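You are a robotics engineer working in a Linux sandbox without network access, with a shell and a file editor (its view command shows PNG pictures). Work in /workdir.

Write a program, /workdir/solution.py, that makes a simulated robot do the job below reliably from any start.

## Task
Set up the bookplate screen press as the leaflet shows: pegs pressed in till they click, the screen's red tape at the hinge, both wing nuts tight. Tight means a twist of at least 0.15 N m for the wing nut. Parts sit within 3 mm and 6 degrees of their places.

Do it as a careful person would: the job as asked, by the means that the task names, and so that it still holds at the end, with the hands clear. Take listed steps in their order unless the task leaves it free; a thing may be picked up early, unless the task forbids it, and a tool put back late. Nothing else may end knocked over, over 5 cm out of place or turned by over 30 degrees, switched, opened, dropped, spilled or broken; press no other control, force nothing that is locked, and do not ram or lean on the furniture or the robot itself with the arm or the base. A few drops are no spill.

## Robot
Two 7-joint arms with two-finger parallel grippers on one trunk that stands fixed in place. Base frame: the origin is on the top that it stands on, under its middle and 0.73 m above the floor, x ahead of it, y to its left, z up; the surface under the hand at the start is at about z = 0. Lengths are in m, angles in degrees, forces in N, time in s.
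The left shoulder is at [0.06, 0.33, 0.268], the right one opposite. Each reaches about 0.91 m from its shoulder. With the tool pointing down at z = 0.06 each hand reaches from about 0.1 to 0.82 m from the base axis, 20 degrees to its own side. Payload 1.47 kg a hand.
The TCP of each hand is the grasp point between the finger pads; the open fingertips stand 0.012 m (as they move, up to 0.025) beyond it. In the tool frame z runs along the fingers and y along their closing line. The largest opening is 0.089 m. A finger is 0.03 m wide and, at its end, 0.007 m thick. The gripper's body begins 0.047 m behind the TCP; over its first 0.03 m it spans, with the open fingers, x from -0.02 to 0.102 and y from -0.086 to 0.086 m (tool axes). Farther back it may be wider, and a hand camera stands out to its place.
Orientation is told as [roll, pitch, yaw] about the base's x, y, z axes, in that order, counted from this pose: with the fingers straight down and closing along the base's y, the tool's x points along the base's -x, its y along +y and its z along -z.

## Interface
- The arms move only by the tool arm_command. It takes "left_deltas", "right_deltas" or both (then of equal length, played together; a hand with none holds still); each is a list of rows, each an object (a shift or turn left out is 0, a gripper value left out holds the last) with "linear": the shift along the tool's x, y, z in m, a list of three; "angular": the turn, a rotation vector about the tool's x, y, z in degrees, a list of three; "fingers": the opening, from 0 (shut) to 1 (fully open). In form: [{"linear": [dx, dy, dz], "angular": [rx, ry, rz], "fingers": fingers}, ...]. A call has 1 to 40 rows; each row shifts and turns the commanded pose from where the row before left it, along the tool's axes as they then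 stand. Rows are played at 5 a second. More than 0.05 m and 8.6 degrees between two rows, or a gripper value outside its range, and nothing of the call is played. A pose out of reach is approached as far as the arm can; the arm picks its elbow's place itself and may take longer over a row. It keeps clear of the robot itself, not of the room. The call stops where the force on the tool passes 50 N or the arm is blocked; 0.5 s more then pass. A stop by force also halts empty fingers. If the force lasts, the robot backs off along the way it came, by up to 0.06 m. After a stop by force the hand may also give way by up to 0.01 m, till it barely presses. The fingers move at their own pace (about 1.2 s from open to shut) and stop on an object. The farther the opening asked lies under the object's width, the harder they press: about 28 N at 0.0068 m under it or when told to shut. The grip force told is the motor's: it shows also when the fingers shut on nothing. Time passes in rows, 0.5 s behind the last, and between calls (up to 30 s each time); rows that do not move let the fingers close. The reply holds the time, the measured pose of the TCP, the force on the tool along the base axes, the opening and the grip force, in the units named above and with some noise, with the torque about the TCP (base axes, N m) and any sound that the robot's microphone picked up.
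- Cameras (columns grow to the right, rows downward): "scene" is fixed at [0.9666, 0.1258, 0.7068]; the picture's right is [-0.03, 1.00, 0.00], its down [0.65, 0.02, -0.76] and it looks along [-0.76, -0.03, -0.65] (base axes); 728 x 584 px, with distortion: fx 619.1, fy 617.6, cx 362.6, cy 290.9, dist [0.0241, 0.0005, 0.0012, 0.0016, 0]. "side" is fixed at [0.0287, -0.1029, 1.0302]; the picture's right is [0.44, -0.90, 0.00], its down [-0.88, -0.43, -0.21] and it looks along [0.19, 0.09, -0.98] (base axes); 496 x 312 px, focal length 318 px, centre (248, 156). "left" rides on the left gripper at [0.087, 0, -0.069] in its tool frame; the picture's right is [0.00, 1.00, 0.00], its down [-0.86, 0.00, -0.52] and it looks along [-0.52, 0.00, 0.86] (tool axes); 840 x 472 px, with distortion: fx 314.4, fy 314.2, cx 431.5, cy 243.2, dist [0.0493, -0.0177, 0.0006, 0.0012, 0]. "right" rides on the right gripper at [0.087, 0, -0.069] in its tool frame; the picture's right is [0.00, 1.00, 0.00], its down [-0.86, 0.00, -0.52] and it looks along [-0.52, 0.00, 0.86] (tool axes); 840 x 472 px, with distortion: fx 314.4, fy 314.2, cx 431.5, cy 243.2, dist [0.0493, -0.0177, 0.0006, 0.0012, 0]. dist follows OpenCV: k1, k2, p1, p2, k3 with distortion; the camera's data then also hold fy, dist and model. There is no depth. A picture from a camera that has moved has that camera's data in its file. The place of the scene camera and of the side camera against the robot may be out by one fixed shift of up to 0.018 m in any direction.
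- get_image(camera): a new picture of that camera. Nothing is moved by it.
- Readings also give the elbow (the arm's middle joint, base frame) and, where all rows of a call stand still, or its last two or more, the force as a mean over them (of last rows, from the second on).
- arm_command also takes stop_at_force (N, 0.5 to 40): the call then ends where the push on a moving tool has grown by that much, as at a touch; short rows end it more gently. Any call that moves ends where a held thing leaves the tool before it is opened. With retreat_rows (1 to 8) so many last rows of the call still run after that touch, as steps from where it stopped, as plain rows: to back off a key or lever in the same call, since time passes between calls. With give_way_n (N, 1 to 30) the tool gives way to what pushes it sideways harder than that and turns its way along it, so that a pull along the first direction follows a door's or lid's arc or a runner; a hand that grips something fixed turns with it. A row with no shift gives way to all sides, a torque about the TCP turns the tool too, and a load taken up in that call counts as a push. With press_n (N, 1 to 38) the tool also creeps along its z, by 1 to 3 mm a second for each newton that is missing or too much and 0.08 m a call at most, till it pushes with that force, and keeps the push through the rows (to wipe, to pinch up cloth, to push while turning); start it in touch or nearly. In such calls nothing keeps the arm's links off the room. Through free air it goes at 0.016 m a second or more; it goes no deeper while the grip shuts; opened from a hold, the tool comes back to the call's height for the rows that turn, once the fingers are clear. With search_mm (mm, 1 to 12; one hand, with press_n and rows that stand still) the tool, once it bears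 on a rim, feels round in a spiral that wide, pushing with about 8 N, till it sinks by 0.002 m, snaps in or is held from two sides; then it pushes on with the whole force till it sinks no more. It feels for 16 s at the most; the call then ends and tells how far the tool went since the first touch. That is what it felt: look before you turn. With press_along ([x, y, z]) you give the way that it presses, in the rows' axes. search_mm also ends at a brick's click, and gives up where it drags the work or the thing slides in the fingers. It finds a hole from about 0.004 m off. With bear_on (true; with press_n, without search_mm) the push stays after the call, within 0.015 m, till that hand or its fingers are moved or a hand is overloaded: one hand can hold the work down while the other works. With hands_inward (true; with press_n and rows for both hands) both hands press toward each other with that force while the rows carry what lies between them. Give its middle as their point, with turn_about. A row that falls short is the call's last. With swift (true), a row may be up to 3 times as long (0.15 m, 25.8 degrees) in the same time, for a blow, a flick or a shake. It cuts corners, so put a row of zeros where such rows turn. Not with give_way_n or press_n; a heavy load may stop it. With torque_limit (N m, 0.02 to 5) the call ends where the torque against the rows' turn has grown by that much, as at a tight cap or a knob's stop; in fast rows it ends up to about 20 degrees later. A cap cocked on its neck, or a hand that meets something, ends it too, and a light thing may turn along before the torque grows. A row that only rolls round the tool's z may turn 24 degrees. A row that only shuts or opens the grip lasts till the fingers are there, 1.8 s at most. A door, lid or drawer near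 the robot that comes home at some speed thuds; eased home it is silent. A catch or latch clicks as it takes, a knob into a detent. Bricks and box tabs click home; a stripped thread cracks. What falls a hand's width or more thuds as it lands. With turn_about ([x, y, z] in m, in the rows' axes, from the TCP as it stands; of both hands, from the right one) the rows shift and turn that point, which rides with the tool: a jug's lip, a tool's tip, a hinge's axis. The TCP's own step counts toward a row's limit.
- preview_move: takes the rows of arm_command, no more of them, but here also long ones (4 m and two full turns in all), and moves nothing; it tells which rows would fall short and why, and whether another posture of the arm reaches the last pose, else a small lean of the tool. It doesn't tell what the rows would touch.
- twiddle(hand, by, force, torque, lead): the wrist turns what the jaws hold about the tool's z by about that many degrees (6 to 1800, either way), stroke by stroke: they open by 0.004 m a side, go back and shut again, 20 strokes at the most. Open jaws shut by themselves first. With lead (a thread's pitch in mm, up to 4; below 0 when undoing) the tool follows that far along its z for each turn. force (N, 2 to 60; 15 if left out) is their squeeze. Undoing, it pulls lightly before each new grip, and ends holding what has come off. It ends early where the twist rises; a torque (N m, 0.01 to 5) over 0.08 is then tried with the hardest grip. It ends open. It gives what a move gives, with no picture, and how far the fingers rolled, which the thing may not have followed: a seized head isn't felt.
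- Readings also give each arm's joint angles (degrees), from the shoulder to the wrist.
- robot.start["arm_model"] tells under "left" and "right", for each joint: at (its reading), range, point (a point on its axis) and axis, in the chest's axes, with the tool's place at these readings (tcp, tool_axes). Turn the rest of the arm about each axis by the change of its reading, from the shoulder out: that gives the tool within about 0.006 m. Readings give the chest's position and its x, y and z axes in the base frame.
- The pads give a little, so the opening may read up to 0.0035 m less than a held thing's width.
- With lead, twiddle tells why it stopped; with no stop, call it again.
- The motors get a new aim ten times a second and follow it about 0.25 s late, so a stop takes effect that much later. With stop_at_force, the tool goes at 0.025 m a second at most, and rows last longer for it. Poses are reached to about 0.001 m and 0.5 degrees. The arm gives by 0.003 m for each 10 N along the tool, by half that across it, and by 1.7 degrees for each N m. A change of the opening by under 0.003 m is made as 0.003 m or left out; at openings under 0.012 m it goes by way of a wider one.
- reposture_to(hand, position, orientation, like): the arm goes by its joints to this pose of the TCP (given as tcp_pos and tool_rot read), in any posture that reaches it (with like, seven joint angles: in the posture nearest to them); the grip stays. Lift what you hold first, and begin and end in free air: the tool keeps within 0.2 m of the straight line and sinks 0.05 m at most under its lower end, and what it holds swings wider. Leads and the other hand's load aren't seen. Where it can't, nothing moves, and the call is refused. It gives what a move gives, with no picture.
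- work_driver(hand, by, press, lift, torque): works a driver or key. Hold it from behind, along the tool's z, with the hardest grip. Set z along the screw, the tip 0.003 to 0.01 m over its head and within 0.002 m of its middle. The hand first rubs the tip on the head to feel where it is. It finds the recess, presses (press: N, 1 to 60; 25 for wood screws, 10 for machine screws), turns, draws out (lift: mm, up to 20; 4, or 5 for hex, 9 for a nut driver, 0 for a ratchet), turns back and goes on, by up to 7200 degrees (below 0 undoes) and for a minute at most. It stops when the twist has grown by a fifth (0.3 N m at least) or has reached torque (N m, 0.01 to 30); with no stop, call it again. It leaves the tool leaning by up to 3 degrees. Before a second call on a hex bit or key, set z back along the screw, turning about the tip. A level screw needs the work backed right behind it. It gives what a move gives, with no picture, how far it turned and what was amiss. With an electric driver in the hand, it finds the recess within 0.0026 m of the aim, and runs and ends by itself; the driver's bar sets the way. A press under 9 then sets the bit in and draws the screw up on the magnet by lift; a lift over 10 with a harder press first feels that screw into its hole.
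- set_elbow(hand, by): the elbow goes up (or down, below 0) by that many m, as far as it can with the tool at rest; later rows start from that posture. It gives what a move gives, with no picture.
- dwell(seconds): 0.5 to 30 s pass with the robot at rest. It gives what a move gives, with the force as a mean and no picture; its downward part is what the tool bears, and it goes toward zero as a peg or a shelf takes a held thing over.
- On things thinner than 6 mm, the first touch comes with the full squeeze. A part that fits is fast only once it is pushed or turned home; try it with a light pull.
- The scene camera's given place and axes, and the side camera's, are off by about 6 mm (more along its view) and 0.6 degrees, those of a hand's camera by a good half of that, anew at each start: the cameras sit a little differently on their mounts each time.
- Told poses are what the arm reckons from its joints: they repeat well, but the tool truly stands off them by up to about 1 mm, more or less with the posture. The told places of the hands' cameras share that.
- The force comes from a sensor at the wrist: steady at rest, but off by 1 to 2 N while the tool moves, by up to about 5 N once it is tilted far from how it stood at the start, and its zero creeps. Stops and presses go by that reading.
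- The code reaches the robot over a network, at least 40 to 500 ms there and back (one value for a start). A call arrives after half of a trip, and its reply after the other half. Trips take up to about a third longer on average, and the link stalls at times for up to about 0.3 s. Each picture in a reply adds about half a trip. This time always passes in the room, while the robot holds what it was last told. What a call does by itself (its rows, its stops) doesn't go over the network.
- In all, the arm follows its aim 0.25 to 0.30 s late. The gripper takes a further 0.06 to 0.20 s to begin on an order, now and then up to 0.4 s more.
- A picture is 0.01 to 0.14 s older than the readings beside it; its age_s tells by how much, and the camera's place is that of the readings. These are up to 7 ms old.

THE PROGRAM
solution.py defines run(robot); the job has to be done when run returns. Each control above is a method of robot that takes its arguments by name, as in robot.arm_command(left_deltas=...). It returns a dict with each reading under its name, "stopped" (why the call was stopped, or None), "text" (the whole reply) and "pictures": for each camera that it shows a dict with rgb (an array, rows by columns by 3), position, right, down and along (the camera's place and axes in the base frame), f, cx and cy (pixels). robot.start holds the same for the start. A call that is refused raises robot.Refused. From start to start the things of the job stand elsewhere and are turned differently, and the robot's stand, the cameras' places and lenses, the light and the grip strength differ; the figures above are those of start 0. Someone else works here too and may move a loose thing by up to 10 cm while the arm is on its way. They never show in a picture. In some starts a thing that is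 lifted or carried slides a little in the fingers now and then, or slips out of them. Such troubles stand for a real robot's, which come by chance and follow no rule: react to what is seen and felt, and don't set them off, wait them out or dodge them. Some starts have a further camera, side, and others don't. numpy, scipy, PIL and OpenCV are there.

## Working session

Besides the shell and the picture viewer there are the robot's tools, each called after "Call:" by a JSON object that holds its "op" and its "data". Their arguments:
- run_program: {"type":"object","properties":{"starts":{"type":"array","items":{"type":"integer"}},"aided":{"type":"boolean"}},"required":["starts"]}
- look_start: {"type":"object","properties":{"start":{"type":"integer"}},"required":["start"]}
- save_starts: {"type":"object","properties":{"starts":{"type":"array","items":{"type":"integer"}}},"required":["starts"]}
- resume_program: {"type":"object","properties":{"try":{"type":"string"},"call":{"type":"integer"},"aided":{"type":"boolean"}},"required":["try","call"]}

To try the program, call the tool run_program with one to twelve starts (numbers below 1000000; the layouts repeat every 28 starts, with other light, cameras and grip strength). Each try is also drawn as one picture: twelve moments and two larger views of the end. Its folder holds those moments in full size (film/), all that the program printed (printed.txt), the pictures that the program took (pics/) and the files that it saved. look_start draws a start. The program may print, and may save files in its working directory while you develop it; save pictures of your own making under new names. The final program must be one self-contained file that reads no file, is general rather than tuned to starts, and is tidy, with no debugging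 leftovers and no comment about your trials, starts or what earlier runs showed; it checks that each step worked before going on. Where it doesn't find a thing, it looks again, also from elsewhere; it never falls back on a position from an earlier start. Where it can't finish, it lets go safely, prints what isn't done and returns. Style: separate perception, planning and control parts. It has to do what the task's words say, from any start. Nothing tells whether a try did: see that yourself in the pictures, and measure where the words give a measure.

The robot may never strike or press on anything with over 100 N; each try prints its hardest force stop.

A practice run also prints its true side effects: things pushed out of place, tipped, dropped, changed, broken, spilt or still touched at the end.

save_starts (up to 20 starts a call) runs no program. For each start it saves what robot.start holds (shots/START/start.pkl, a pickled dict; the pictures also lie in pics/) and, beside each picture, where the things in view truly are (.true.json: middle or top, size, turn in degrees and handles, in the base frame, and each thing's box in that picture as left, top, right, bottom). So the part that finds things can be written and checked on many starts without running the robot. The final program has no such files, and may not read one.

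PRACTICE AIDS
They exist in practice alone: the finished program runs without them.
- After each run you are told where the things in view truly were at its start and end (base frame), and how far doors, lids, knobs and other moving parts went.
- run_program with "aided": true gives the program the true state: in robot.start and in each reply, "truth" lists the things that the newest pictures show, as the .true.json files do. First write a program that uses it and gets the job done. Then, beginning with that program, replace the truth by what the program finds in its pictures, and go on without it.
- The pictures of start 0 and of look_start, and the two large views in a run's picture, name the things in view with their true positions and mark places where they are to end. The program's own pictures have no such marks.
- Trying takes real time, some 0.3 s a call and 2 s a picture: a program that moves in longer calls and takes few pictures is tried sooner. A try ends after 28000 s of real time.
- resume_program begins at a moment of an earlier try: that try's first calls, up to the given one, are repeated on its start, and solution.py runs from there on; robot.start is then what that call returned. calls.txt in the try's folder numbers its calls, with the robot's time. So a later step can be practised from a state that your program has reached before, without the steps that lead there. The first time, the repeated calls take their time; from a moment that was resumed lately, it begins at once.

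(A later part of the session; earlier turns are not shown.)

```bash
cd /workdir && cat src/20_perception.py src/22_fit.py
```

```text
# ======================================================================================
# Perception
# ======================================================================================

EDGE_STEP = 0.03

# Ranges of hue, saturation and value, with the press board as white.
PAINTS = {"yellow": ((42, 62), (0.55, 1), (0.3, 9)),
          "black": ((0, 360), (0, 0.45), (0, 0.3)),
          "red": ((345, 372), (0.35, 1), (0.25, 9)),
          "teal": ((180, 205), (0.25, 1), (0.2, 9)),
          "blue": ((206, 235), (0.25, 1), (0.2, 9)),
          "white": ((0, 360), (0, 0.18), (0.55, 9)),
          "steel": ((0, 360), (0, 0.22), (0.25, 9)),
          "pine": ((30, 48), (0.25, 0.62), (0.7, 9)),
          "beech": ((17, 33), (0.35, 1), (0.15, 9)),
          "orange": ((17, 38), (0.62, 1), (0.2, 9))}


@dataclass
class Camera:
    """What is known of a hand camera beyond its told data.

    The mount is its offset from its told place (shift and rotation vector); white is the colour
    in which it shows the press board.
    """
    mount: np.ndarray = field(default_factory=lambda: np.zeros(6))
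    white: np.ndarray = field(default_factory=lambda: np.full(3, 180.0))


class View:
    """A picture of a hand camera with the geometry to measure in it.

    robot lists the blocks of the robot's other parts as they stood at that moment.
    """

    def __init__(self, picture, tool, opening, camera, robot=()):
        self.rgb = picture["rgb"]
        axes = np.array([picture["right"], picture["down"], picture["along"]]).T
        self.told = rigid(Rotation.from_matrix(axes).as_matrix(), picture["position"])
        self.focus = np.array([picture["f"], picture.get("fy", picture["f"])])
        self.middle = np.array([picture["cx"], picture["cy"]])
        self.lens = np.array(picture.get("dist", np.zeros(5)), float)
        self.tool, self.opening, self.camera = tool, opening, camera
        self.robot = list(robot)
        self.remount(camera.mount)

    def remount(self, mount):
        self.pose = self.told @ nudge(mount)

    @property
    def eye(self):
        return self.pose[:3, 3]

    def project(self, points):
        local = (np.asarray(points) - self.eye) @ self.pose[:3, :3]
        flat = np.clip(local[..., :2] / np.maximum(local[..., 2:], MM), -30, 30)
        x, y = flat[..., 0], flat[..., 1]
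        k1, k2, p1, p2, k3 = self.lens
        square = np.minimum(x * x + y * y, 3.0)
        radial = 1 + square * (k1 + square * (k2 + square * k3))
        bent = np.stack([x * radial + 2 * p1 * x * y + p2 * (square + 2 * x * x),
                         y * radial + 2 * p2 * x * y + p1 * (square + 2 * y * y)], -1)
        return bent * self.focus + self.middle

    def rays(self, pixels):
        bent = (np.reshape(pixels, (-1, 1, 2)) - self.middle) / self.focus
        flat = cv2.undistortPoints(bent, np.eye(3), self.lens).reshape(-1, 2)
        return np.c_[flat, np.ones(len(flat))] @ self.pose[:3, :3].T

    def ground(self, pixels, height):
        """Where the lines of sight of some pixels meet a level plane."""
        rays = self.rays(pixels)
        return self.eye + rays * ((height - self.eye[2]) / rays[:, 2:])

    def sample(self, image, points):
        """Looks up a grid of points in an image of this view; outside it reads zero."""
        return look_up(image, self.project(points))

    def cover(self, solids, grow=0):
        """The mask of the pixels that some convex solids cover."""
        mask = np.zeros(self.rgb.shape[:2], np.uint8)
        shares = np.linspace(0, 1, 9)[:, None, None, None]
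        for corners in solids:
            if len(corners) <= 8:
                corners = (corners * shares + corners[:, None] * (1 - shares)).reshape(-1, 3)
            corners = corners[(corners - self.eye) @ self.pose[:3, 2] > 0.01]
            if len(corners) > 2:
                hull = cv2.convexHull(np.int32(self.project(corners) * 8))
                cv2.fillConvexPoly(mask, hull, 1, shift=3)
        return cv2.dilate(mask, disc(grow)) if grow else mask

    @cached_property
    def free(self):
        """The mask of the pixels that the own hand leaves free."""
        hand = finger_boxes(self.opening) + HAND_BOXES[:1]
        mask = 1 - self.cover([transform(self.tool, corners) for corners in hand], 3)
        return np.float32(np.pad(mask[3:-3, 3:-3], 3))

    def shows(self, points, blocks=()):
        """Which points are in the picture and not hidden by the hand or by some blocks."""
        if not len(points):
            return np.zeros(0, bool)
        shown = self.sample(self.free, points[None])[0] > 0.99
        for block in blocks:
            shown &= ~block.hides(points, self.eye)
        return shown

    @cached_property
    def tones(self):
        """The picture, a little smoothed, with the dark tones spread out."""
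        return cv2.GaussianBlur(np.float32(self.rgb / self.camera.white) ** 0.7, (0, 0), 0.6)

    @cached_property
    def edges(self):
        """How sharp an edge runs through each pixel, as a vector at twice its normal's angle."""
        dx, dy = (cv2.Scharr(self.tones, -1, *order) / 32 for order in ((1, 0), (0, 1)))
        doubled = np.dstack([(dx * dx - dy * dy).sum(2), (2 * dx * dy).sum(2)])
        return doubled / (np.linalg.norm(doubled, axis=2, keepdims=True) + EDGE_STEP ** 2)

    @cached_property
    def paints(self):
        """A mask for each paint."""
        balanced = cv2.GaussianBlur(np.float32(self.rgb / self.camera.white), (0, 0), 0.7)
        hue, saturation, value = cv2.split(cv2.cvtColor(balanced, cv2.COLOR_RGB2HSV))
        return {name: np.uint8(((hue - hues[0]) % 360 <= hues[1] - hues[0])
                                 & (saturations[0] <= saturation) & (saturation <= saturations[1])
                                 & (values[0] <= value) & (value <= values[1]))
                for name, (hues, saturations, values) in PAINTS.items()}


def look_up(image, pixels):
    """Reads an image at a grid of pixels; outside it reads zero."""
    return cv2.remap(np.asarray(image, np.float32), np.float32(pixels), None, cv2.INTER_LINEAR)


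def disc(radius):
    return cv2.getStructuringElement(cv2.MORPH_ELLIPSE, (2 * radius + 1,) * 2)


def level_grid(middle, half, pitch):
    """A level, square grid of points; rows run along x, columns along y."""
    ticks = np.arange(-round(half / pitch), round(half / pitch) + 1) * pitch
    x, y = np.meshgrid(ticks, ticks, indexing="ij")
    return np.stack([x, y, 0 * x], -1) + middle


def ring_match(view, grid, pitch):
    """How well the surroundings of each grid point look like one of the board's printed rings."""
    radii = np.linalg.norm(level_grid(np.zeros(3), 12 * MM, pitch), axis=2)
    pattern = 1 - np.exp(-((radii - RING_RADIUS) / (1.1 * MM + 0.3 * pitch)) ** 2)
    pattern[radii < 3 * MM] = 0
    patch = cv2.copyMakeBorder(view.sample(view.rgb[..., 2], grid), *[len(radii) // 2] * 4,
                               cv2.BORDER_REPLICATE)
    return cv2.matchTemplate(patch, pattern.astype(np.float32), cv2.TM_CCOEFF_NORMED)


def spot_board(view):
    """The rough pose of the empty board from the pattern of its rings, or None."""
    pitch = 1 * MM
    grid = level_grid(np.r_[view.eye[:2], BOARD_TOP], 0.33, pitch)
    match = ring_match(view, grid, pitch) * (view.sample(view.free, grid) > 0.99)
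    match = np.clip(cv2.dilate(match, disc(2)) - 0.3, 0, 0.35)
    middle, best = RINGS.mean(0) * (1, 1, 0), (0, None)
    for yaw in range(-40, 41, 2):
        steps = np.rint(transform(turn("z", yaw), RINGS - middle)[:, :2] / pitch).astype(int)
        total = cv2.blur(sum(np.roll(match, -step, (0, 1)) for step in steps), (3, 3))
        if total.max() > best[0]:
            place = grid.reshape(-1, 3)[total.argmax()] * (1, 1, 0)
            best = (total.max(), shift(*place) @ turn("z", yaw) @ shift(*-middle))
    return best[1] if best[0] > 1.1 else None


def measure_ring(view, guess):
    """The pixel of the middle of the ring near a point, or None."""
    pitch = 0.5 * MM
    grid = level_grid(guess, 24 * MM, pitch)
    match = ring_match(view, grid, pitch)
    if match.max() < 0.55:
        return None
    middle = grid.reshape(-1, 3)[match.argmax()].copy()
    angles = np.linspace(0, 2 * np.pi, 48, endpoint=False)
    spokes = np.c_[np.cos(angles), np.sin(angles), 0 * angles]
    radii = RING_RADIUS + np.linspace(-3, 3, 61) * MM
    for _ in range(3):
        profiles = view.sample(view.rgb[..., 2], middle + spokes[:, None] * radii[:, None])
        ink = np.percentile(profiles, 80, axis=1)[:, None] - profiles
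        ink = np.maximum(ink - 0.25 * ink.max(1, keepdims=True), 1e-6)
        found = (ink * radii).sum(1) / ink.sum(1)
        design = spokes + (0, 0, 1)
        circle = np.linalg.lstsq(design, found, rcond=None)[0]
        middle[:2] += circle[:2]
    return view.project(middle) if np.std(design @ circle - found) < 0.3 * MM else None


def calibrate(camera, views, board):
    """Finds a camera's mount and white from several views of the empty board.

    Returns the board's pose as this camera's arm reckons it, or None if the views do not agree.
    """
    sightings = [(view, ring, pixel) for view in views for ring in RINGS
                 if (pixel := measure_ring(view, transform(board, ring))) is not None]
    if len(sightings) < 12:
        return None
    spreads = np.array([4 * MM] * 3 + [0.01] * 3 + [0.05, 0.05, 1 * MM, 0.1])

    def moved(values):
        return board @ nudge(np.r_[values[6:9], 0, 0, values[9]])

    def misses(values):
        for view in views:
            view.remount(values[:6])
        errors = [view.project(transform(moved(values), ring)) - pixel
                  for view, ring, pixel in sightings]
        return np.r_[np.ravel(errors) / 0.4, values / spreads]

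    solution = least_squares(misses, np.zeros(10), x_scale=spreads, loss="soft_l1")
    if np.median(np.abs(misses(solution.x))) > 2:
        return None
    camera.mount, board = solution.x[:6], moved(solution.x)
    blank = transform(board, level_grid((-0.16, -0.02, BOARD_TOP), 20 * MM, 2 * MM))
    colours = np.concatenate([view.sample(view.rgb, blank) for view in views])
    camera.white = np.median(colours, axis=(0, 1))
    return board


class Sketch:
    """How a shape at some pose would look in a view, given the blocks that may hide it."""

    def __init__(self, view, shape, pose, others=()):
        self.view, self.shape, self.pose, self.others = view, shape, pose, others
        self.eye = transform(invert(pose), view.eye)
        drawn = shape.outline(self.eye)
        self.drawn = drawn[self._shown(shape.points[drawn])]
        self.points = transform(pose, shape.points[self.drawn])
        self.pixels = view.project(self.points)
        ahead = view.project(self.points + MM * shape.tangents[self.drawn] @ pose[:3, :3].T)
        along = ahead - self.pixels
        lengths = np.linalg.norm(along, axis=1) + 1e-9
        self.along = along / lengths[:, None]
        self.across = self.along[:, ::-1] * (1, -1)
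        self.weights = lengths / lengths.max(initial=1e-9)
        self.share = len(self.drawn) / max(1, len(drawn))

    def _shown(self, points):
        return self.view.shows(transform(self.pose, points), self.others)

    def _moved(self, points, shifts):
        """Pixels of some points, for each of several small shifts."""
        pixels = self.view.project(points + np.vstack([np.zeros(3), MM * np.eye(3)])[:, None])
        return pixels[0] + np.tensordot(shifts / MM, pixels[1:] - pixels[0], 1)

    def edge_match(self, shifts=np.zeros((1, 3)), edges=None):
        """For each shift of the shape, how well its outline lies on edges of the picture."""
        if not len(self.points):
            return np.zeros(len(shifts))
        x, y = self.across.T
        wanted = np.c_[x * x - y * y, 2 * x * y] * (self.weights / self.weights.sum())[:, None]
        found = look_up(self.view.edges if edges is None else edges,
                        self._moved(self.points, shifts))
        return found.reshape(len(shifts), -1) @ wanted.ravel()

    def paint_match(self, shifts=np.zeros((1, 3))):
        """For each shift of the shape, the share of its surface that has the right colour."""
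        total, count = np.zeros(len(shifts)), 0
        for paint, dabs in self.shape.dabs.items():
            dabs = dabs[~self.shape.hides(dabs, self.eye)]
            dabs = dabs[self._shown(dabs)]
            if len(dabs):
                pixels = self._moved(transform(self.pose, dabs), shifts)
                total += look_up(self.view.paints[paint], pixels).sum(1) / len(dabs) ** 0.5
                count += len(dabs) ** 0.5
        return total / max(1, count)

    def edge_offsets(self, reach):
        """How far across the outline the picture's edge lies at each point, and how clear it is."""
        ticks = np.arange(-np.ceil(4 * reach) - 2, np.ceil(4 * reach) + 3) / 2
        lines = self.pixels[:, None] + self.across[:, None] * ticks[:, None]
        tones = sum(look_up(self.view.tones, lines + side * self.along[:, None])
                    for side in (-1, 0, 1)) / 3
        slopes, ticks = np.linalg.norm(tones[:, 2:] - tones[:, :-2], axis=2), ticks[1:-1]
        before, at, after, ticks = slopes[:, :-2], slopes[:, 1:-1], slopes[:, 2:], ticks[1:-1]
        clear = at ** 2 / (at ** 2 + EDGE_STEP ** 2) * ((at >= before) & (at > after))
        best = (clear * at ** 0.3 * np.exp(-0.5 * (ticks / reach) ** 2)).argmax(1)
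        before, at, after, clear = (rows[np.arange(len(best)), best]
                                    for rows in (before, at, after, clear))
        fraction = (after - before) / np.maximum(8 * at - 4 * (before + after), 1e-6)
        return ticks[best] + fraction, clear

    def equations(self, tries, reach):
        """How each of some poses moves the outline's points, how they should move, and weights."""
        moved = self.view.project([transform(pose, self.shape.points[self.drawn]) for pose in tries])
        offsets, clear = self.edge_offsets(reach)
        return (((moved - self.pixels) * self.across).sum(2).T, offsets,
                clear * self.weights * min(2, 150 / len(offsets)))


@dataclass
class Fit:
    """A pose of a shape with how well its edges and its colours agree with the pictures."""
    pose: np.ndarray
    edge: float
    paint: float
    share: float

    @property
    def score(self):
        return self.edge + 0.5 * self.paint

    def convinces(self, kind, expected=False):
        """Whether a thing of that kind is there; colour counts for less where it is expected."""
        return (self.edge > kind.clarity and self.paint > (0.05 if expected else 0.3)
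                and self.share > 0.4)


class Fitter:
    """Fits a shape that is somewhere near a pose to some views, with blocks that may hide it."""

    def __init__(self, shape, near, views, blocks=(), span=10 * MM):
        self.shape, self.views, self.span = shape, views, span
        self.middle = transform(near, shape.middle)
        self.hiders = []
        for view in views:
            line = np.linspace(self.middle, view.eye, 30)
            self.hiders.append([block for block in [*blocks, *view.robot]
                                if block.distance(line).min() < shape.radius + span + 10 * MM])

    def sketches(self, pose):
        return [Sketch(view, self.shape, pose, hiders)
                for view, hiders in zip(self.views, self.hiders)]

    def judge(self, pose):
        sketches = self.sketches(pose)
        shares = np.array([sketch.share for sketch in sketches]) + 1e-9
        matches = [(sketch.edge_match()[0], sketch.paint_match()[0]) for sketch in sketches]
        return Fit(pose, *np.average(matches, axis=0, weights=shares), shares.max())

    def refine(self, pose, spreads, axes=np.eye(3), reach=3.0):
        """Moves the shape till its outline lies on the edges that are within reach (pixels).

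        The spreads tell how far it may shift (mm) along and turn (degrees) about the given axes.
        """
        frame = rigid(axes, transform(pose, self.shape.middle))
        units = np.array(spreads) * np.repeat([MM, np.radians(1)], 3)
        inside, values = invert(frame) @ pose, np.zeros(6)
        for reach in np.geomspace(reach, 0.9, 6):
            pose, *tries = [frame @ nudge((values + 0.01 * step) * units) @ inside
                            for step in np.vstack([np.zeros(6), np.eye(6)])]
            rows = [sketch.equations(tries, reach) for sketch in self.sketches(pose)
                    if len(sketch.points) > 5]
            if not rows:
                break
            moves, offsets, weights = map(np.concatenate, zip(*rows))
            slopes, step = moves / 0.01, np.zeros(6)
            for scale in (reach, 0.6 * reach, 0.4 * reach, 0.4 * reach):
                trust = weights / (1 + ((offsets - slopes @ step) / scale) ** 2)
                step = np.linalg.solve(slopes.T * trust @ slopes + np.eye(6),
                                       slopes.T * trust @ offsets - values)
            values += step
        return self.judge(frame @ nudge(values * units) @ inside)

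    def search(self, guesses, spreads, axes=np.eye(3), keep=4):
        """The best fit among some poses, each of which may be off by the span along two axes."""
        blur = max(1 * MM, 0.05 * self.shape.radius)
        shifts = level_grid(np.zeros(3), self.span, max(blur, self.span / 12))
        shifts = shifts.reshape(-1, 3) @ axes.T
        widths = [blur * view.focus[0] / np.linalg.norm(view.eye - self.middle)
                  for view in self.views]
        fields = [cv2.GaussianBlur(view.edges, (0, 0), width)
                  for view, width in zip(self.views, widths)]
        ranked = []
        for pose in guesses:
            sketches = self.sketches(pose)
            scores = sum(sketch.share * (sketch.edge_match(shifts, edges)
                                         + 0.5 * sketch.paint_match(shifts))
                         for sketch, edges in zip(sketches, fields))
            scores /= sum(sketch.share for sketch in sketches) + 0.05
            ranked.append((scores.max(), shift(*shifts[scores.argmax()]) @ pose))
        starts = []
        for _, pose in sorted(ranked, key=lambda entry: -entry[0]):
            if len(starts) < keep and all(np.any(np.greater(gap(pose, other), (10 * MM, 24)))
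                                          for other in starts):
                starts.append(pose)
        return max((self.refine(pose, spreads, axes, max(3, *widths)) for pose in starts),
                   key=lambda fit: fit.score)
```

```bash
cd /workdir && cat src/24_bench.py src/30_planning.py
```

```text
BOARD_CLARITY = 0.25


def locate_leaflet(views, board):
    """The leaflet's pose, from the border of its pale face against the table."""
    def contrast(poses, inner, outer):
        total = np.zeros(len(poses))
        points = np.array([transform(pose @ LEAFLET_LEAN, np.r_[inner, outer]) for pose in poses])
        for view in views:
            pale, free = (view.sample(mask, points).reshape(len(poses), 2, -1)
                          for mask in (view.paints["steel"], view.free))
            total += ((pale[:, 0] - pale[:, 1]) * free.min(1)).sum(1)
        return poses[total.argmax()]

    def lower_edge(z):
        return box([0], range(-120, 121, 10), [z])

    def side_edges(y):
        return box([0], (-y, y), range(5, 120, 6))

    half = LEAFLET_HALF_WIDTH / MM
    pose = contrast([board @ at(x) @ turn("z", yaw) for x in range(40, 110) for yaw in range(-5, 6)],
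                    lower_edge(3), lower_edge(-2))
    return contrast([pose @ at(y=y) for y in range(-130, 131)],
                    side_edges(half - 3), side_edges(half + 3))


@dataclass(eq=False)
class Thing:
    """A thing, where it was last seen, how clearly, in which views and on what level."""
    kind: Kind
    pose: np.ndarray
    score: float = 0.0
    views: list = ()
    floor: float = 0.0

    @property
    def middle(self):
        return transform(self.pose, self.kind.shape.middle)

    @property
    def blocks(self):
        return self.kind.shape.blocks(self.pose)

    def overlaps(self, other):
        """Whether two things take the same room, so that one of them must be a mistake."""
        sizes = self.kind.shape.radius, other.kind.shape.radius
        alike = bool(self.kind.seats) == bool(other.kind.seats)
        return alike and max(sizes) < 2.5 * min(sizes) and (
            np.linalg.norm((self.middle - other.middle)[:2]) < 0.6 * max(sizes))


def fit_resting(kind, sight, views, span, others, floor=0.0):
    """The best fit of a thing that rests somehow on a line of sight, given by two points."""
    guesses = []
    for rest in kind.rests:
        middle = transform(shift(z=floor) @ rest, kind.shape.middle)
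        place = sight[0] + (sight[1] - sight[0]) * (middle - sight[0])[2] / (sight[1] - sight[0])[2]
        period = kind.period if slant(rest) < 1 else 360
        guesses += [shift(*place) @ turn("z", yaw) @ shift(*-middle) @ shift(z=floor) @ rest
                    for yaw in range(0, max(1, period - 9), 10)]
    return Fitter(kind.shape, guesses[0], views, others, span).search(guesses, kind.spreads)


def fit_load(view, load, height_known=False):
    """Where a held part is in the tool frame now; it may have slid or swung between the pads.

    One picture does not tell a shift along the line of sight, so the part is taken to have slid
    downward unless its height is known from a touch.
    """
    pose, shape = view.tool @ load.pose, load.kind.shape
    axes = turn("z", heading(view.tool, 1) - 90)[:3, :3]
    spreads = (2, 1, 0.2, 0.5, 3, 0.5) if height_known else (0.5, 1, 2, 0.5, 3, 0.5)
    fitter = Fitter(shape, pose, [view])
    fit = fitter.refine(pose, np.minimum(spreads, (2, 1, 2, 0.5, 0.7, 0.5)), axes)
    grip = rigid(axes, transform(view.tool, (0, 0, finger_reach(load.width) - 5 * MM)))
    slides = np.arange(-3, 13, 1.5)[:, None] * MM * (axes[:, 0] if height_known else (0, 0, -1))
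    guesses = [shift(*slide) @ grip @ turn("y", swing) @ invert(grip) @ pose
               for slide in slides for swing in range(-30, 31, 6)]
    slid = fitter.refine(max(map(fitter.judge, guesses), key=lambda fit: fit.score).pose,
                         spreads, axes)
    return invert(view.tool) @ (slid if slid.score > fit.score + 0.08 else fit).pose


def fit_offered(views, kind, pose):
    """Where a part that the other hand holds is, from views along the way up to it."""
    fitter = Fitter(kind.shape, pose, views, span=5 * MM)
    spreads = (3, 3, 3, 2, 2, 2)
    fit = fitter.refine(pose, spreads, reach=4)
    found = fitter.search([pose], spreads, views[-1].pose[:3, :3])
    return (found if found.score > fit.score + 0.03 else fit).pose


class Bench:
    """What is known of the press, of the things round it and of the room.

    Till the board is found, the leaflet and the wall cover all the places where they may stand.
    """
    SEARCH_ORDER = [SCREEN, PLATEN, JAW, YELLOW_PEG, BLACK_PEG, RACK, JAW_REST, SPACER, NUT,
                    SQUEEGEE]

    def __init__(self, free_to_y):
        self.board, self.loose, self.fitted = None, [], []
        self.leaflet = leaflet_blocks(shift(0.46), 0.5)
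        self.walls = [Block.around(shift(0.37, free_to_y), box((0, 600), (-400, 0), (0, 900)))]

    def set_board(self, board):
        """Lays out the room round the board, which stands at the same place in it at first."""
        self.board, self.table = board, board
        self.leaflet = leaflet_blocks(board @ at(55), 0.29)
        self.walls = [Block.around(board, box((-40, 600), (-1000, -600), (0, 900))),
                      Block.around(board, box((270, 600), (-900, 900), (0, 900)))]
        grid = transform(board, level_grid((-0.15, 0, 8 * MM), 0.6, 25 * MM)).reshape(-1, 3)
        self.grid = grid[self.inset(grid) > 0]
        self.seen = np.zeros(len(self.grid))

    def inset(self, points):
        """How far some points lie inside the table's edge."""
        local = transform(invert(self.table), points)[:, :2]
        return np.minimum(local - TABLE_TOP.min(0)[:2], TABLE_TOP.max(0)[:2] - local).min(1)

    def fitted_blocks(self):
        return [block for part in self.fitted
                for block in part.kind.shape.blocks(self.board @ part.pose)]

    def press_blocks(self):
        return [] if self.board is None else BOARD.blocks(self.board) + self.fitted_blocks()

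    def loose_blocks(self, but=None):
        return [block for thing in self.loose if thing is not but for block in thing.blocks]

    def blocks(self, but=None):
        """Everything that stands on the table."""
        return MAST + self.leaflet + self.press_blocks() + self.loose_blocks(but)

    def known(self, kind):
        return [thing for thing in self.loose if thing.kind is kind]

    def missing(self, kind):
        """How many things of a kind are neither on the press nor known to lie somewhere."""
        return max(1, len(kind.seats)) - sum(t.kind is kind for t in self.loose + self.fitted)

    def doubt(self, place):
        """Marks the surroundings of a place as wanting a new look."""
        away = np.linalg.norm((self.grid - place)[:, :2], axis=1)
        self.seen = np.where(away < 0.16, np.minimum(self.seen, 6 * (away - 0.16)), self.seen)

    def next_to_see(self, reachable):
        """The middle of the patch of open table that most wants a look; it then counts as tried."""
        bare = np.min([block.distance(self.grid) for block in self.blocks() + self.walls], 0) > 0
        want = np.exp(-2 * self.seen) * bare * reachable(self.grid)
        near = np.linalg.norm(self.grid[:, None, :2] - self.grid[:, :2], axis=2) < 0.08
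        best = ((near @ want) * np.sqrt(want)).argmax()
        self.seen += 0.3 * near[best]
        return self.grid[best]

    def measure_board(self, views, blocks=()):
        """The board's pose as the arm that took some close views reckons it there, or None."""
        fitter = Fitter(BOARD, self.board, views, [*self.fitted_blocks(), *self.loose_blocks(),
                                                   *blocks], span=25 * MM)
        spreads = (2, 2, 0.7, 0.15, 0.15, 0.7)
        fit = max((fitter.refine(self.board, spreads, reach=reach) for reach in (3, 8)),
                  key=lambda fit: fit.edge)
        if fit.edge < BOARD_CLARITY:
            fit = fitter.search([self.board @ turn("z", yaw) for yaw in range(-6, 7, 3)], spreads)
        if fit.edge < BOARD_CLARITY:
            return None
        self.board = shift(*fit.pose[:2, 3]) @ turn("z", heading(fit.pose))
        return fit.pose

    def remeasure(self, thing, view):
        """Measures a thing anew in a close view; tells whether it is still there."""
        kind, others = thing.kind, self.blocks(but=thing)
        close = Fitter(kind.shape, thing.pose, [view], others)
        sight, span = (view.eye, thing.middle), 0.4 * kind.shape.radius + 4 * MM
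        views = [view, *thing.views]
        joint = max(Fitter(kind.shape, thing.pose, views, others).refine(thing.pose, kind.spreads),
                    fit_resting(kind, sight, views, span, others, thing.floor),
                    key=lambda fit: fit.score)
        fit = close.refine(joint.pose, np.minimum(kind.spreads, (2, 2, 0.5, 2, 2, 4)))
        alone = fit_resting(kind, sight, [view], span, others, thing.floor)
        if alone.score > fit.score + 0.15:
            fit, views = alone, [view]
        if not fit.convinces(kind, expected=True):
            self.forget(thing)
            return False
        thing.pose, thing.score, thing.views = fit.pose, fit.score, views[:2]
        return True

    def forget(self, thing):
        self.loose.remove(thing)
        self.doubt(thing.middle)

    def review(self, view):
        """Forgets the things that a view should show and does not; then looks for missing ones."""
        for thing in list(self.loose):
            if view.shows(thing.middle[None])[0] and np.linalg.norm(view.eye - thing.middle) < 0.4:
                fitter = Fitter(thing.kind.shape, thing.pose, [view], self.blocks(but=thing))
                fit = fitter.refine(thing.pose, thing.kind.spreads, reach=5)
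                if fit.share > 0.7 and fit.score < 0.55 * thing.score:
                    self.forget(thing)
        self.discover([view])

    def discover(self, views):
        """Looks in some views for all the things that are missing."""
        for by_colour in (True, False):
            for kind in self.SEARCH_ORDER:
                if self.missing(kind):
                    self._discover(kind, views, by_colour)
        for view in views:
            closeness = np.minimum(1, (0.27 / np.linalg.norm(self.grid - view.eye, axis=1)) ** 2)
            self.seen += closeness * view.shows(self.grid, self.blocks() + view.robot)

    def _discover(self, kind, views, by_colour):
        radius, blocks, found = kind.shape.radius, self.blocks(), []
        seeds = sorted((seed for view in views for seed in self._seeds(kind, view, by_colour)),
                       key=lambda seed: seed[0] + 0.2 * seed[1])
        for _, misfit, place, view in seeds[:12]:
            if all(np.linalg.norm((thing.middle - place)[:2]) > radius or thing.score < 1
                   for thing in found):
                witnesses = sorted((v for v in views if v is not view and v.shows(place[None])[0]),
                                   key=lambda v: np.linalg.norm(v.eye - place))[:1]
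                fit = fit_resting(kind, (view.eye, place), [view] + witnesses,
                                  (0.4 + misfit) * radius + 2 * MM, blocks)
                if fit.convinces(kind):
                    found.append(Thing(kind, fit.pose, fit.score * min(1.0, fit.share + 0.2),
                                       [view] + witnesses))
        for thing in sorted(found, key=lambda thing: -thing.score):
            rivals = [other for other in self.loose if other.overlaps(thing)]
            if self.missing(kind) and all(other.score < thing.score for other in rivals):
                self.loose = [other for other in self.loose if other not in rivals] + [thing]

    def _seeds(self, kind, view, by_colour):
        """Places of patches in a view that no known thing explains and that have the right size."""
        on_furniture = by_colour and kind.seats
        covers = (MAST + self.leaflet + self.press_blocks() + view.robot
                  + [block for thing in self.loose if thing.kind.seats or not on_furniture
                     for block in thing.blocks])
        unexplained = (np.uint8(view.free) & view.cover([transform(self.table, TABLE_TOP)])
                       & (1 - view.cover([block.corners for block in covers], 3)))
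        mask = view.paints[kind.paint] if by_colour else np.linalg.norm(view.edges, axis=2) > 0.5
        mask = cv2.morphologyEx(np.uint8(mask) & unexplained, cv2.MORPH_CLOSE, disc(3))
        height = transform(kind.rests[0], kind.shape.middle)[2]
        for contour in cv2.findContours(mask, cv2.RETR_EXTERNAL, cv2.CHAIN_APPROX_SIMPLE)[0]:
            if len(contour) > 3:
                rim = np.float32(view.ground(contour.astype(float), height)[:, :2])
                middle, sides, _ = cv2.minAreaRect(rim)
                size = np.hypot(*sides) / (2 * kind.shape.radius)
                if 0.4 < size < 1.9 and min(sides) > 0.15 * kind.shape.radius:
                    place = np.r_[middle, height]
                    yield np.linalg.norm(view.eye - place), abs(size - 1), place, view

# ======================================================================================
# Planning
# ======================================================================================

def skin(corners, spacing):
    """Points spread over the surface of the box around some corners."""
    ticks = [np.linspace(a, b, int(np.ceil((b - a) / spacing)) + 1)
             for a, b in zip(corners.min(0), corners.max(0))]
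    grid = np.stack(np.meshgrid(*ticks, indexing="ij"), -1)
    inner = np.zeros(grid.shape[:3], bool)
    inner[1:-1, 1:-1, 1:-1] = True
    return grid[~inner]


@lru_cache(maxsize=64)
def hand_skin(opening, coarse=False):
    """Points on the fingers and on the rest of the hand, in the tool frame."""
    fingers, scale = finger_boxes(opening), 2.5 * MM if coarse else MM
    return (np.vstack([skin(corners, 5 * scale) for corners in fingers[:4]]),
            np.vstack([skin(corners, 8 * scale) for corners in fingers[4:]]
                      + [skin(corners, 16 * MM) for corners in HAND_BOXES]))


def clearance(points, blocks, radius=0.0, enough=0.05):
    """The least distance from some spheres to the blocks, capped at what is enough."""
    points = points.reshape(-1, 3)
    middle = (points.min(0) + points.max(0)) / 2
    spread = np.linalg.norm(points - middle, axis=1).max() + radius + enough
    return min([enough] + [float(block.distance(points).min()) - radius for block in blocks
                           if block.distance(middle) < spread])


class Kinematics:
    """One arm's joints: forward and inverse, for many postures at once."""
    LINK_RADIUS = 0.055

    def __init__(self, start, side):
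        model = start["arm_model"][side]
        chest = rigid(np.array(start["chest axes"]).T, start["chest position"])
        self.zero = np.array(model["at"], float)
        self.low, self.high = np.array(model["range"], float).T
        self.points = transform(chest, model["point"])
        self.axes = np.array(model["axis"]) @ chest[:3, :3].T
        self.axes /= np.linalg.norm(self.axes, axis=1, keepdims=True)
        axes = Rotation.from_matrix(np.array(model["tool_axes"]).T).as_matrix()
        self.tool = chest @ rigid(axes, model["tcp"])
        self.base = self.points[0]
        self.sense = np.sign(self.axes[0, 2])

    def forward(self, joints):
        """Tool poses, and each joint's point and axis, for rows of joint angles."""
        angles = np.radians(np.atleast_2d(joints) - self.zero)
        chain = np.tile(np.eye(4), (len(angles), 1, 1))
        points, axes = np.empty((2, len(angles), 7, 3))
        for k, (point, axis) in enumerate(zip(self.points, self.axes)):
            points[:, k] = chain[:, :3, :3] @ point + chain[:, :3, 3]
            axes[:, k] = chain[:, :3, :3] @ axis
            cross, angle = np.cross(np.eye(3), axis), angles[:, k, None, None]
            link = np.tile(np.eye(4), (len(angles), 1, 1))
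            link[:, :3, :3] += np.sin(angle) * cross + (1 - np.cos(angle)) * (cross @ cross)
            link[:, :3, 3] = point - link[:, :3, :3] @ point
            chain = chain @ link
        return chain @ self.tool, points, axes

    def solve(self, targets, seed=None):
        """Elbow-up postures for tool poses, and whether each reaches its pose."""
        targets = np.reshape(targets, (-1, 4, 4))
        joints = self._guess(targets) if seed is None else np.broadcast_to(seed, (len(targets), 7))
        free = np.array([1, 1, 0.1, 1, 1, 1, 1])
        for _ in range(30):
            tools, points, axes = self.forward(joints)
            spin = targets[:, :3, :3] @ tools[:, :3, :3].transpose(0, 2, 1)
            error = np.c_[targets[:, :3, 3] - tools[:, :3, 3],
                          0.3 * Rotation.from_matrix(spin).as_rotvec()]
            reached = np.linalg.norm(error, axis=1) < 0.5 * MM
            if reached.all():
                break
            levers = np.cross(axes, tools[:, None, :3, 3] - points)
            slopes = np.concatenate([levers, 0.3 * axes], axis=2) * free[:, None]
            normal = slopes.transpose(0, 2, 1) @ slopes + 1e-4 * np.eye(6)
            step = np.degrees(slopes @ np.linalg.solve(normal, error[..., None]))[..., 0] * free
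            step /= np.maximum(1, np.abs(step).max(1, keepdims=True) / 20)
            joints = joints + step
            if seed is None:
                joints[:, 6] = (joints[:, 6] + 180) % 360 - 180
            joints[:, :6] = np.clip(joints[:, :6], self.low[:6], self.high[:6])
        return joints, reached

    def upright(self, joints):
        """The posture that holds the tool at the same pose with the elbow straight up."""
        (posture,), (reached,) = self.solve(self.forward(joints)[0])
        posture[6] += 360 * np.round((joints[6] - posture[6]) / 360)
        return posture if reached else joints

    def bearing(self, points):
        """The angle of the first joint that faces each point."""
        away = points - self.base
        return self.sense * np.degrees(np.arctan2(away[..., 1], away[..., 0]))

    def _guess(self, targets):
        joints = np.tile([0.0, -10, 0, 135, 0, 55, 0], (len(targets), 1))
        joints[:, 0] = self.bearing(targets[:, :3, 3] - 0.22 * targets[:, :3, 2])
        tools, _, axes = self.forward(joints)
        spin = tools[:, :3, :3].transpose(0, 2, 1) @ targets[:, :3, :3]
        twist = np.arctan2(spin[:, 1, 0] - spin[:, 0, 1], spin[:, 0, 0] + spin[:, 1, 1])
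        joints[:, 6] = np.degrees(twist) * np.sign((axes[:, 6] * tools[:, :3, 2]).sum(1))
        return joints

    def strain(self, joints):
        """Zero for an easy posture; one and more near a joint's end or a singular posture."""
        joints = np.atleast_2d(joints)
        easy = np.array([(-120, 120), (-60, 55), (-40, 40), (60, 160), (-70, 70), (30, 110),
                         (-140, 140)])
        hard = np.array([(-170, 170), (-100, 90), (-100, 100), (20, 177), (-130, 130), (10, 160),
                         (-168, 168)])
        share = (joints[..., None] - easy) / (hard - easy)
        return (np.maximum(share, 0) ** 2).max((1, 2))

    def link_spheres(self, joints):
        """Middles of the spheres that fill the upper arm, the forearm and the wrist."""
        _, points, _ = self.forward(joints)
        shares = np.linspace(0, 1, 7)[:, None]
        return np.concatenate([points[:, a, None] * (1 - shares) + points[:, b, None] * shares
                               for a, b in ((1, 3), (3, 4), (4, 6))], axis=1)

    def blocks(self, joints, tool, opening):
        """The whole arm as an obstacle."""
        return (self.column()
                + [Block(shift(*middle), np.zeros(3), self.LINK_RADIUS + 5 * MM)
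                   for middle in self.link_spheres(joints)[0]]
                + [Block.around(tool, corners) for corners in HAND_BOXES + finger_boxes(opening)])

    def column(self):
        """The fixed foot of the arm."""
        foot = shift(*self.base[:2])
        return [Block.around(foot, box((0, 0), (0, 0), (0, 170)), 48 * MM),
                Block.around(foot, box((0, 0), (0, 0), (220, 280)), 68 * MM),
                Block.around(foot, box((0, 0), (0, 0), (-80, -50)), 78 * MM),
                Block.around(foot, box((-100, -40), (-30, 30), (0, 70)))]


class Router:
    """Finds clear ways for one arm among the blocks, high enough to pass over unseen things."""
    MARGIN, CRUISE = 15 * MM, 75 * MM

    def __init__(self, kinematics, blocks, opening, load=None):
        self.kinematics, self.blocks = kinematics, blocks
        self.points = np.vstack(hand_skin(opening, coarse=True) + (() if load is None else (load,)))

    def room(self, joints):
        """The clearance of hand, load and links in each posture."""
        tools = self.kinematics.forward(joints)[0]
        links = self.kinematics.link_spheres(joints)
        column = self.kinematics.column()
        return np.array([min(clearance(transform(tool, self.points), self.blocks + column),
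                             clearance(spheres, self.blocks, Kinematics.LINK_RADIUS))
                         for tool, spheres in zip(tools, links)])

    def route(self, start, goal):
        """Postures from one posture to another, or None."""
        start = self.kinematics.upright(start)
        least = np.minimum(self.MARGIN, self.room([start, goal]) - 2 * MM)
        for care, stops in ((care, stops) for care in (1, 0.4)
                            for stops in self._detours(start, goal)):
            path = np.vstack([np.linspace(a, b, int(np.abs(b - a).max() / 4) + 2)[1:]
                              for a, b in zip(stops, stops[1:])])
            tools = self.kinematics.forward(np.vstack([start, path]))[0]
            from_ends = tools[1:, None, :3, 3] - tools[[0, -1], :3, 3]
            lowest = (tools[:, 2, :3] @ self.points.T).min(1) + tools[:, 2, 3]
            climb = lowest[[0, -1]] - 3 * MM + np.linalg.norm(from_ends[..., :2], axis=2)
            needed = (least + 0.15 * np.linalg.norm(from_ends, axis=2)).min(1)
            if ((lowest[1:] >= np.minimum(self.CRUISE, climb.min(1) - 10 * MM)).all()
                    and (self.room(path) >= np.minimum(needed, care * np.minimum(self.MARGIN, needed))).all()):
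                return path
        return None

    def _detours(self, start, goal):
        """Ways to try: straight, over the top, and with the hand drawn in toward the arm's foot."""
        yield [start, goal]
        ends = self.kinematics.forward([start, goal])[0]
        for height in (0.13, 0.2, 0.28, 0.36):
            raised = ends.copy()
            raised[:, 2, 3] = np.maximum(ends[:, 2, 3], height)
            tops, reached = self.kinematics.solve(raised, np.array([start, goal]))
            tops = np.where(reached[:, None], tops, [start, goal])
            yield [start, *tops, goal]
            for radius in (0.3, 0.21):
                near = shift(*self.kinematics.base[:2]) @ shift(radius, 0, height) @ DOWN
                tucked = tops.copy()
                tucked[:, 1:6] = self.kinematics.solve(near)[0][0, 1:6]
                tucked[:, 0] = self.kinematics.bearing(raised[:, :3, 3])
                for spins in (tops[:, 6], tops[0, 6], tops[1, 6]):
                    tucked[:, 6] = spins
                    yield [start, tops[0], *tucked, tops[1], goal]


def sight_pose(target, distance, yaw, lean):
    """The tool pose that shows a point in the free part of the picture.

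    The line of sight has the given compass direction and leans that far from the vertical.
    """
    return (shift(*target) @ turn("z", yaw) @ turn("y", -lean) @ shift(z=distance)
            @ turn("y", 20) @ DOWN @ shift(*-CAMERA_SEAT))
```

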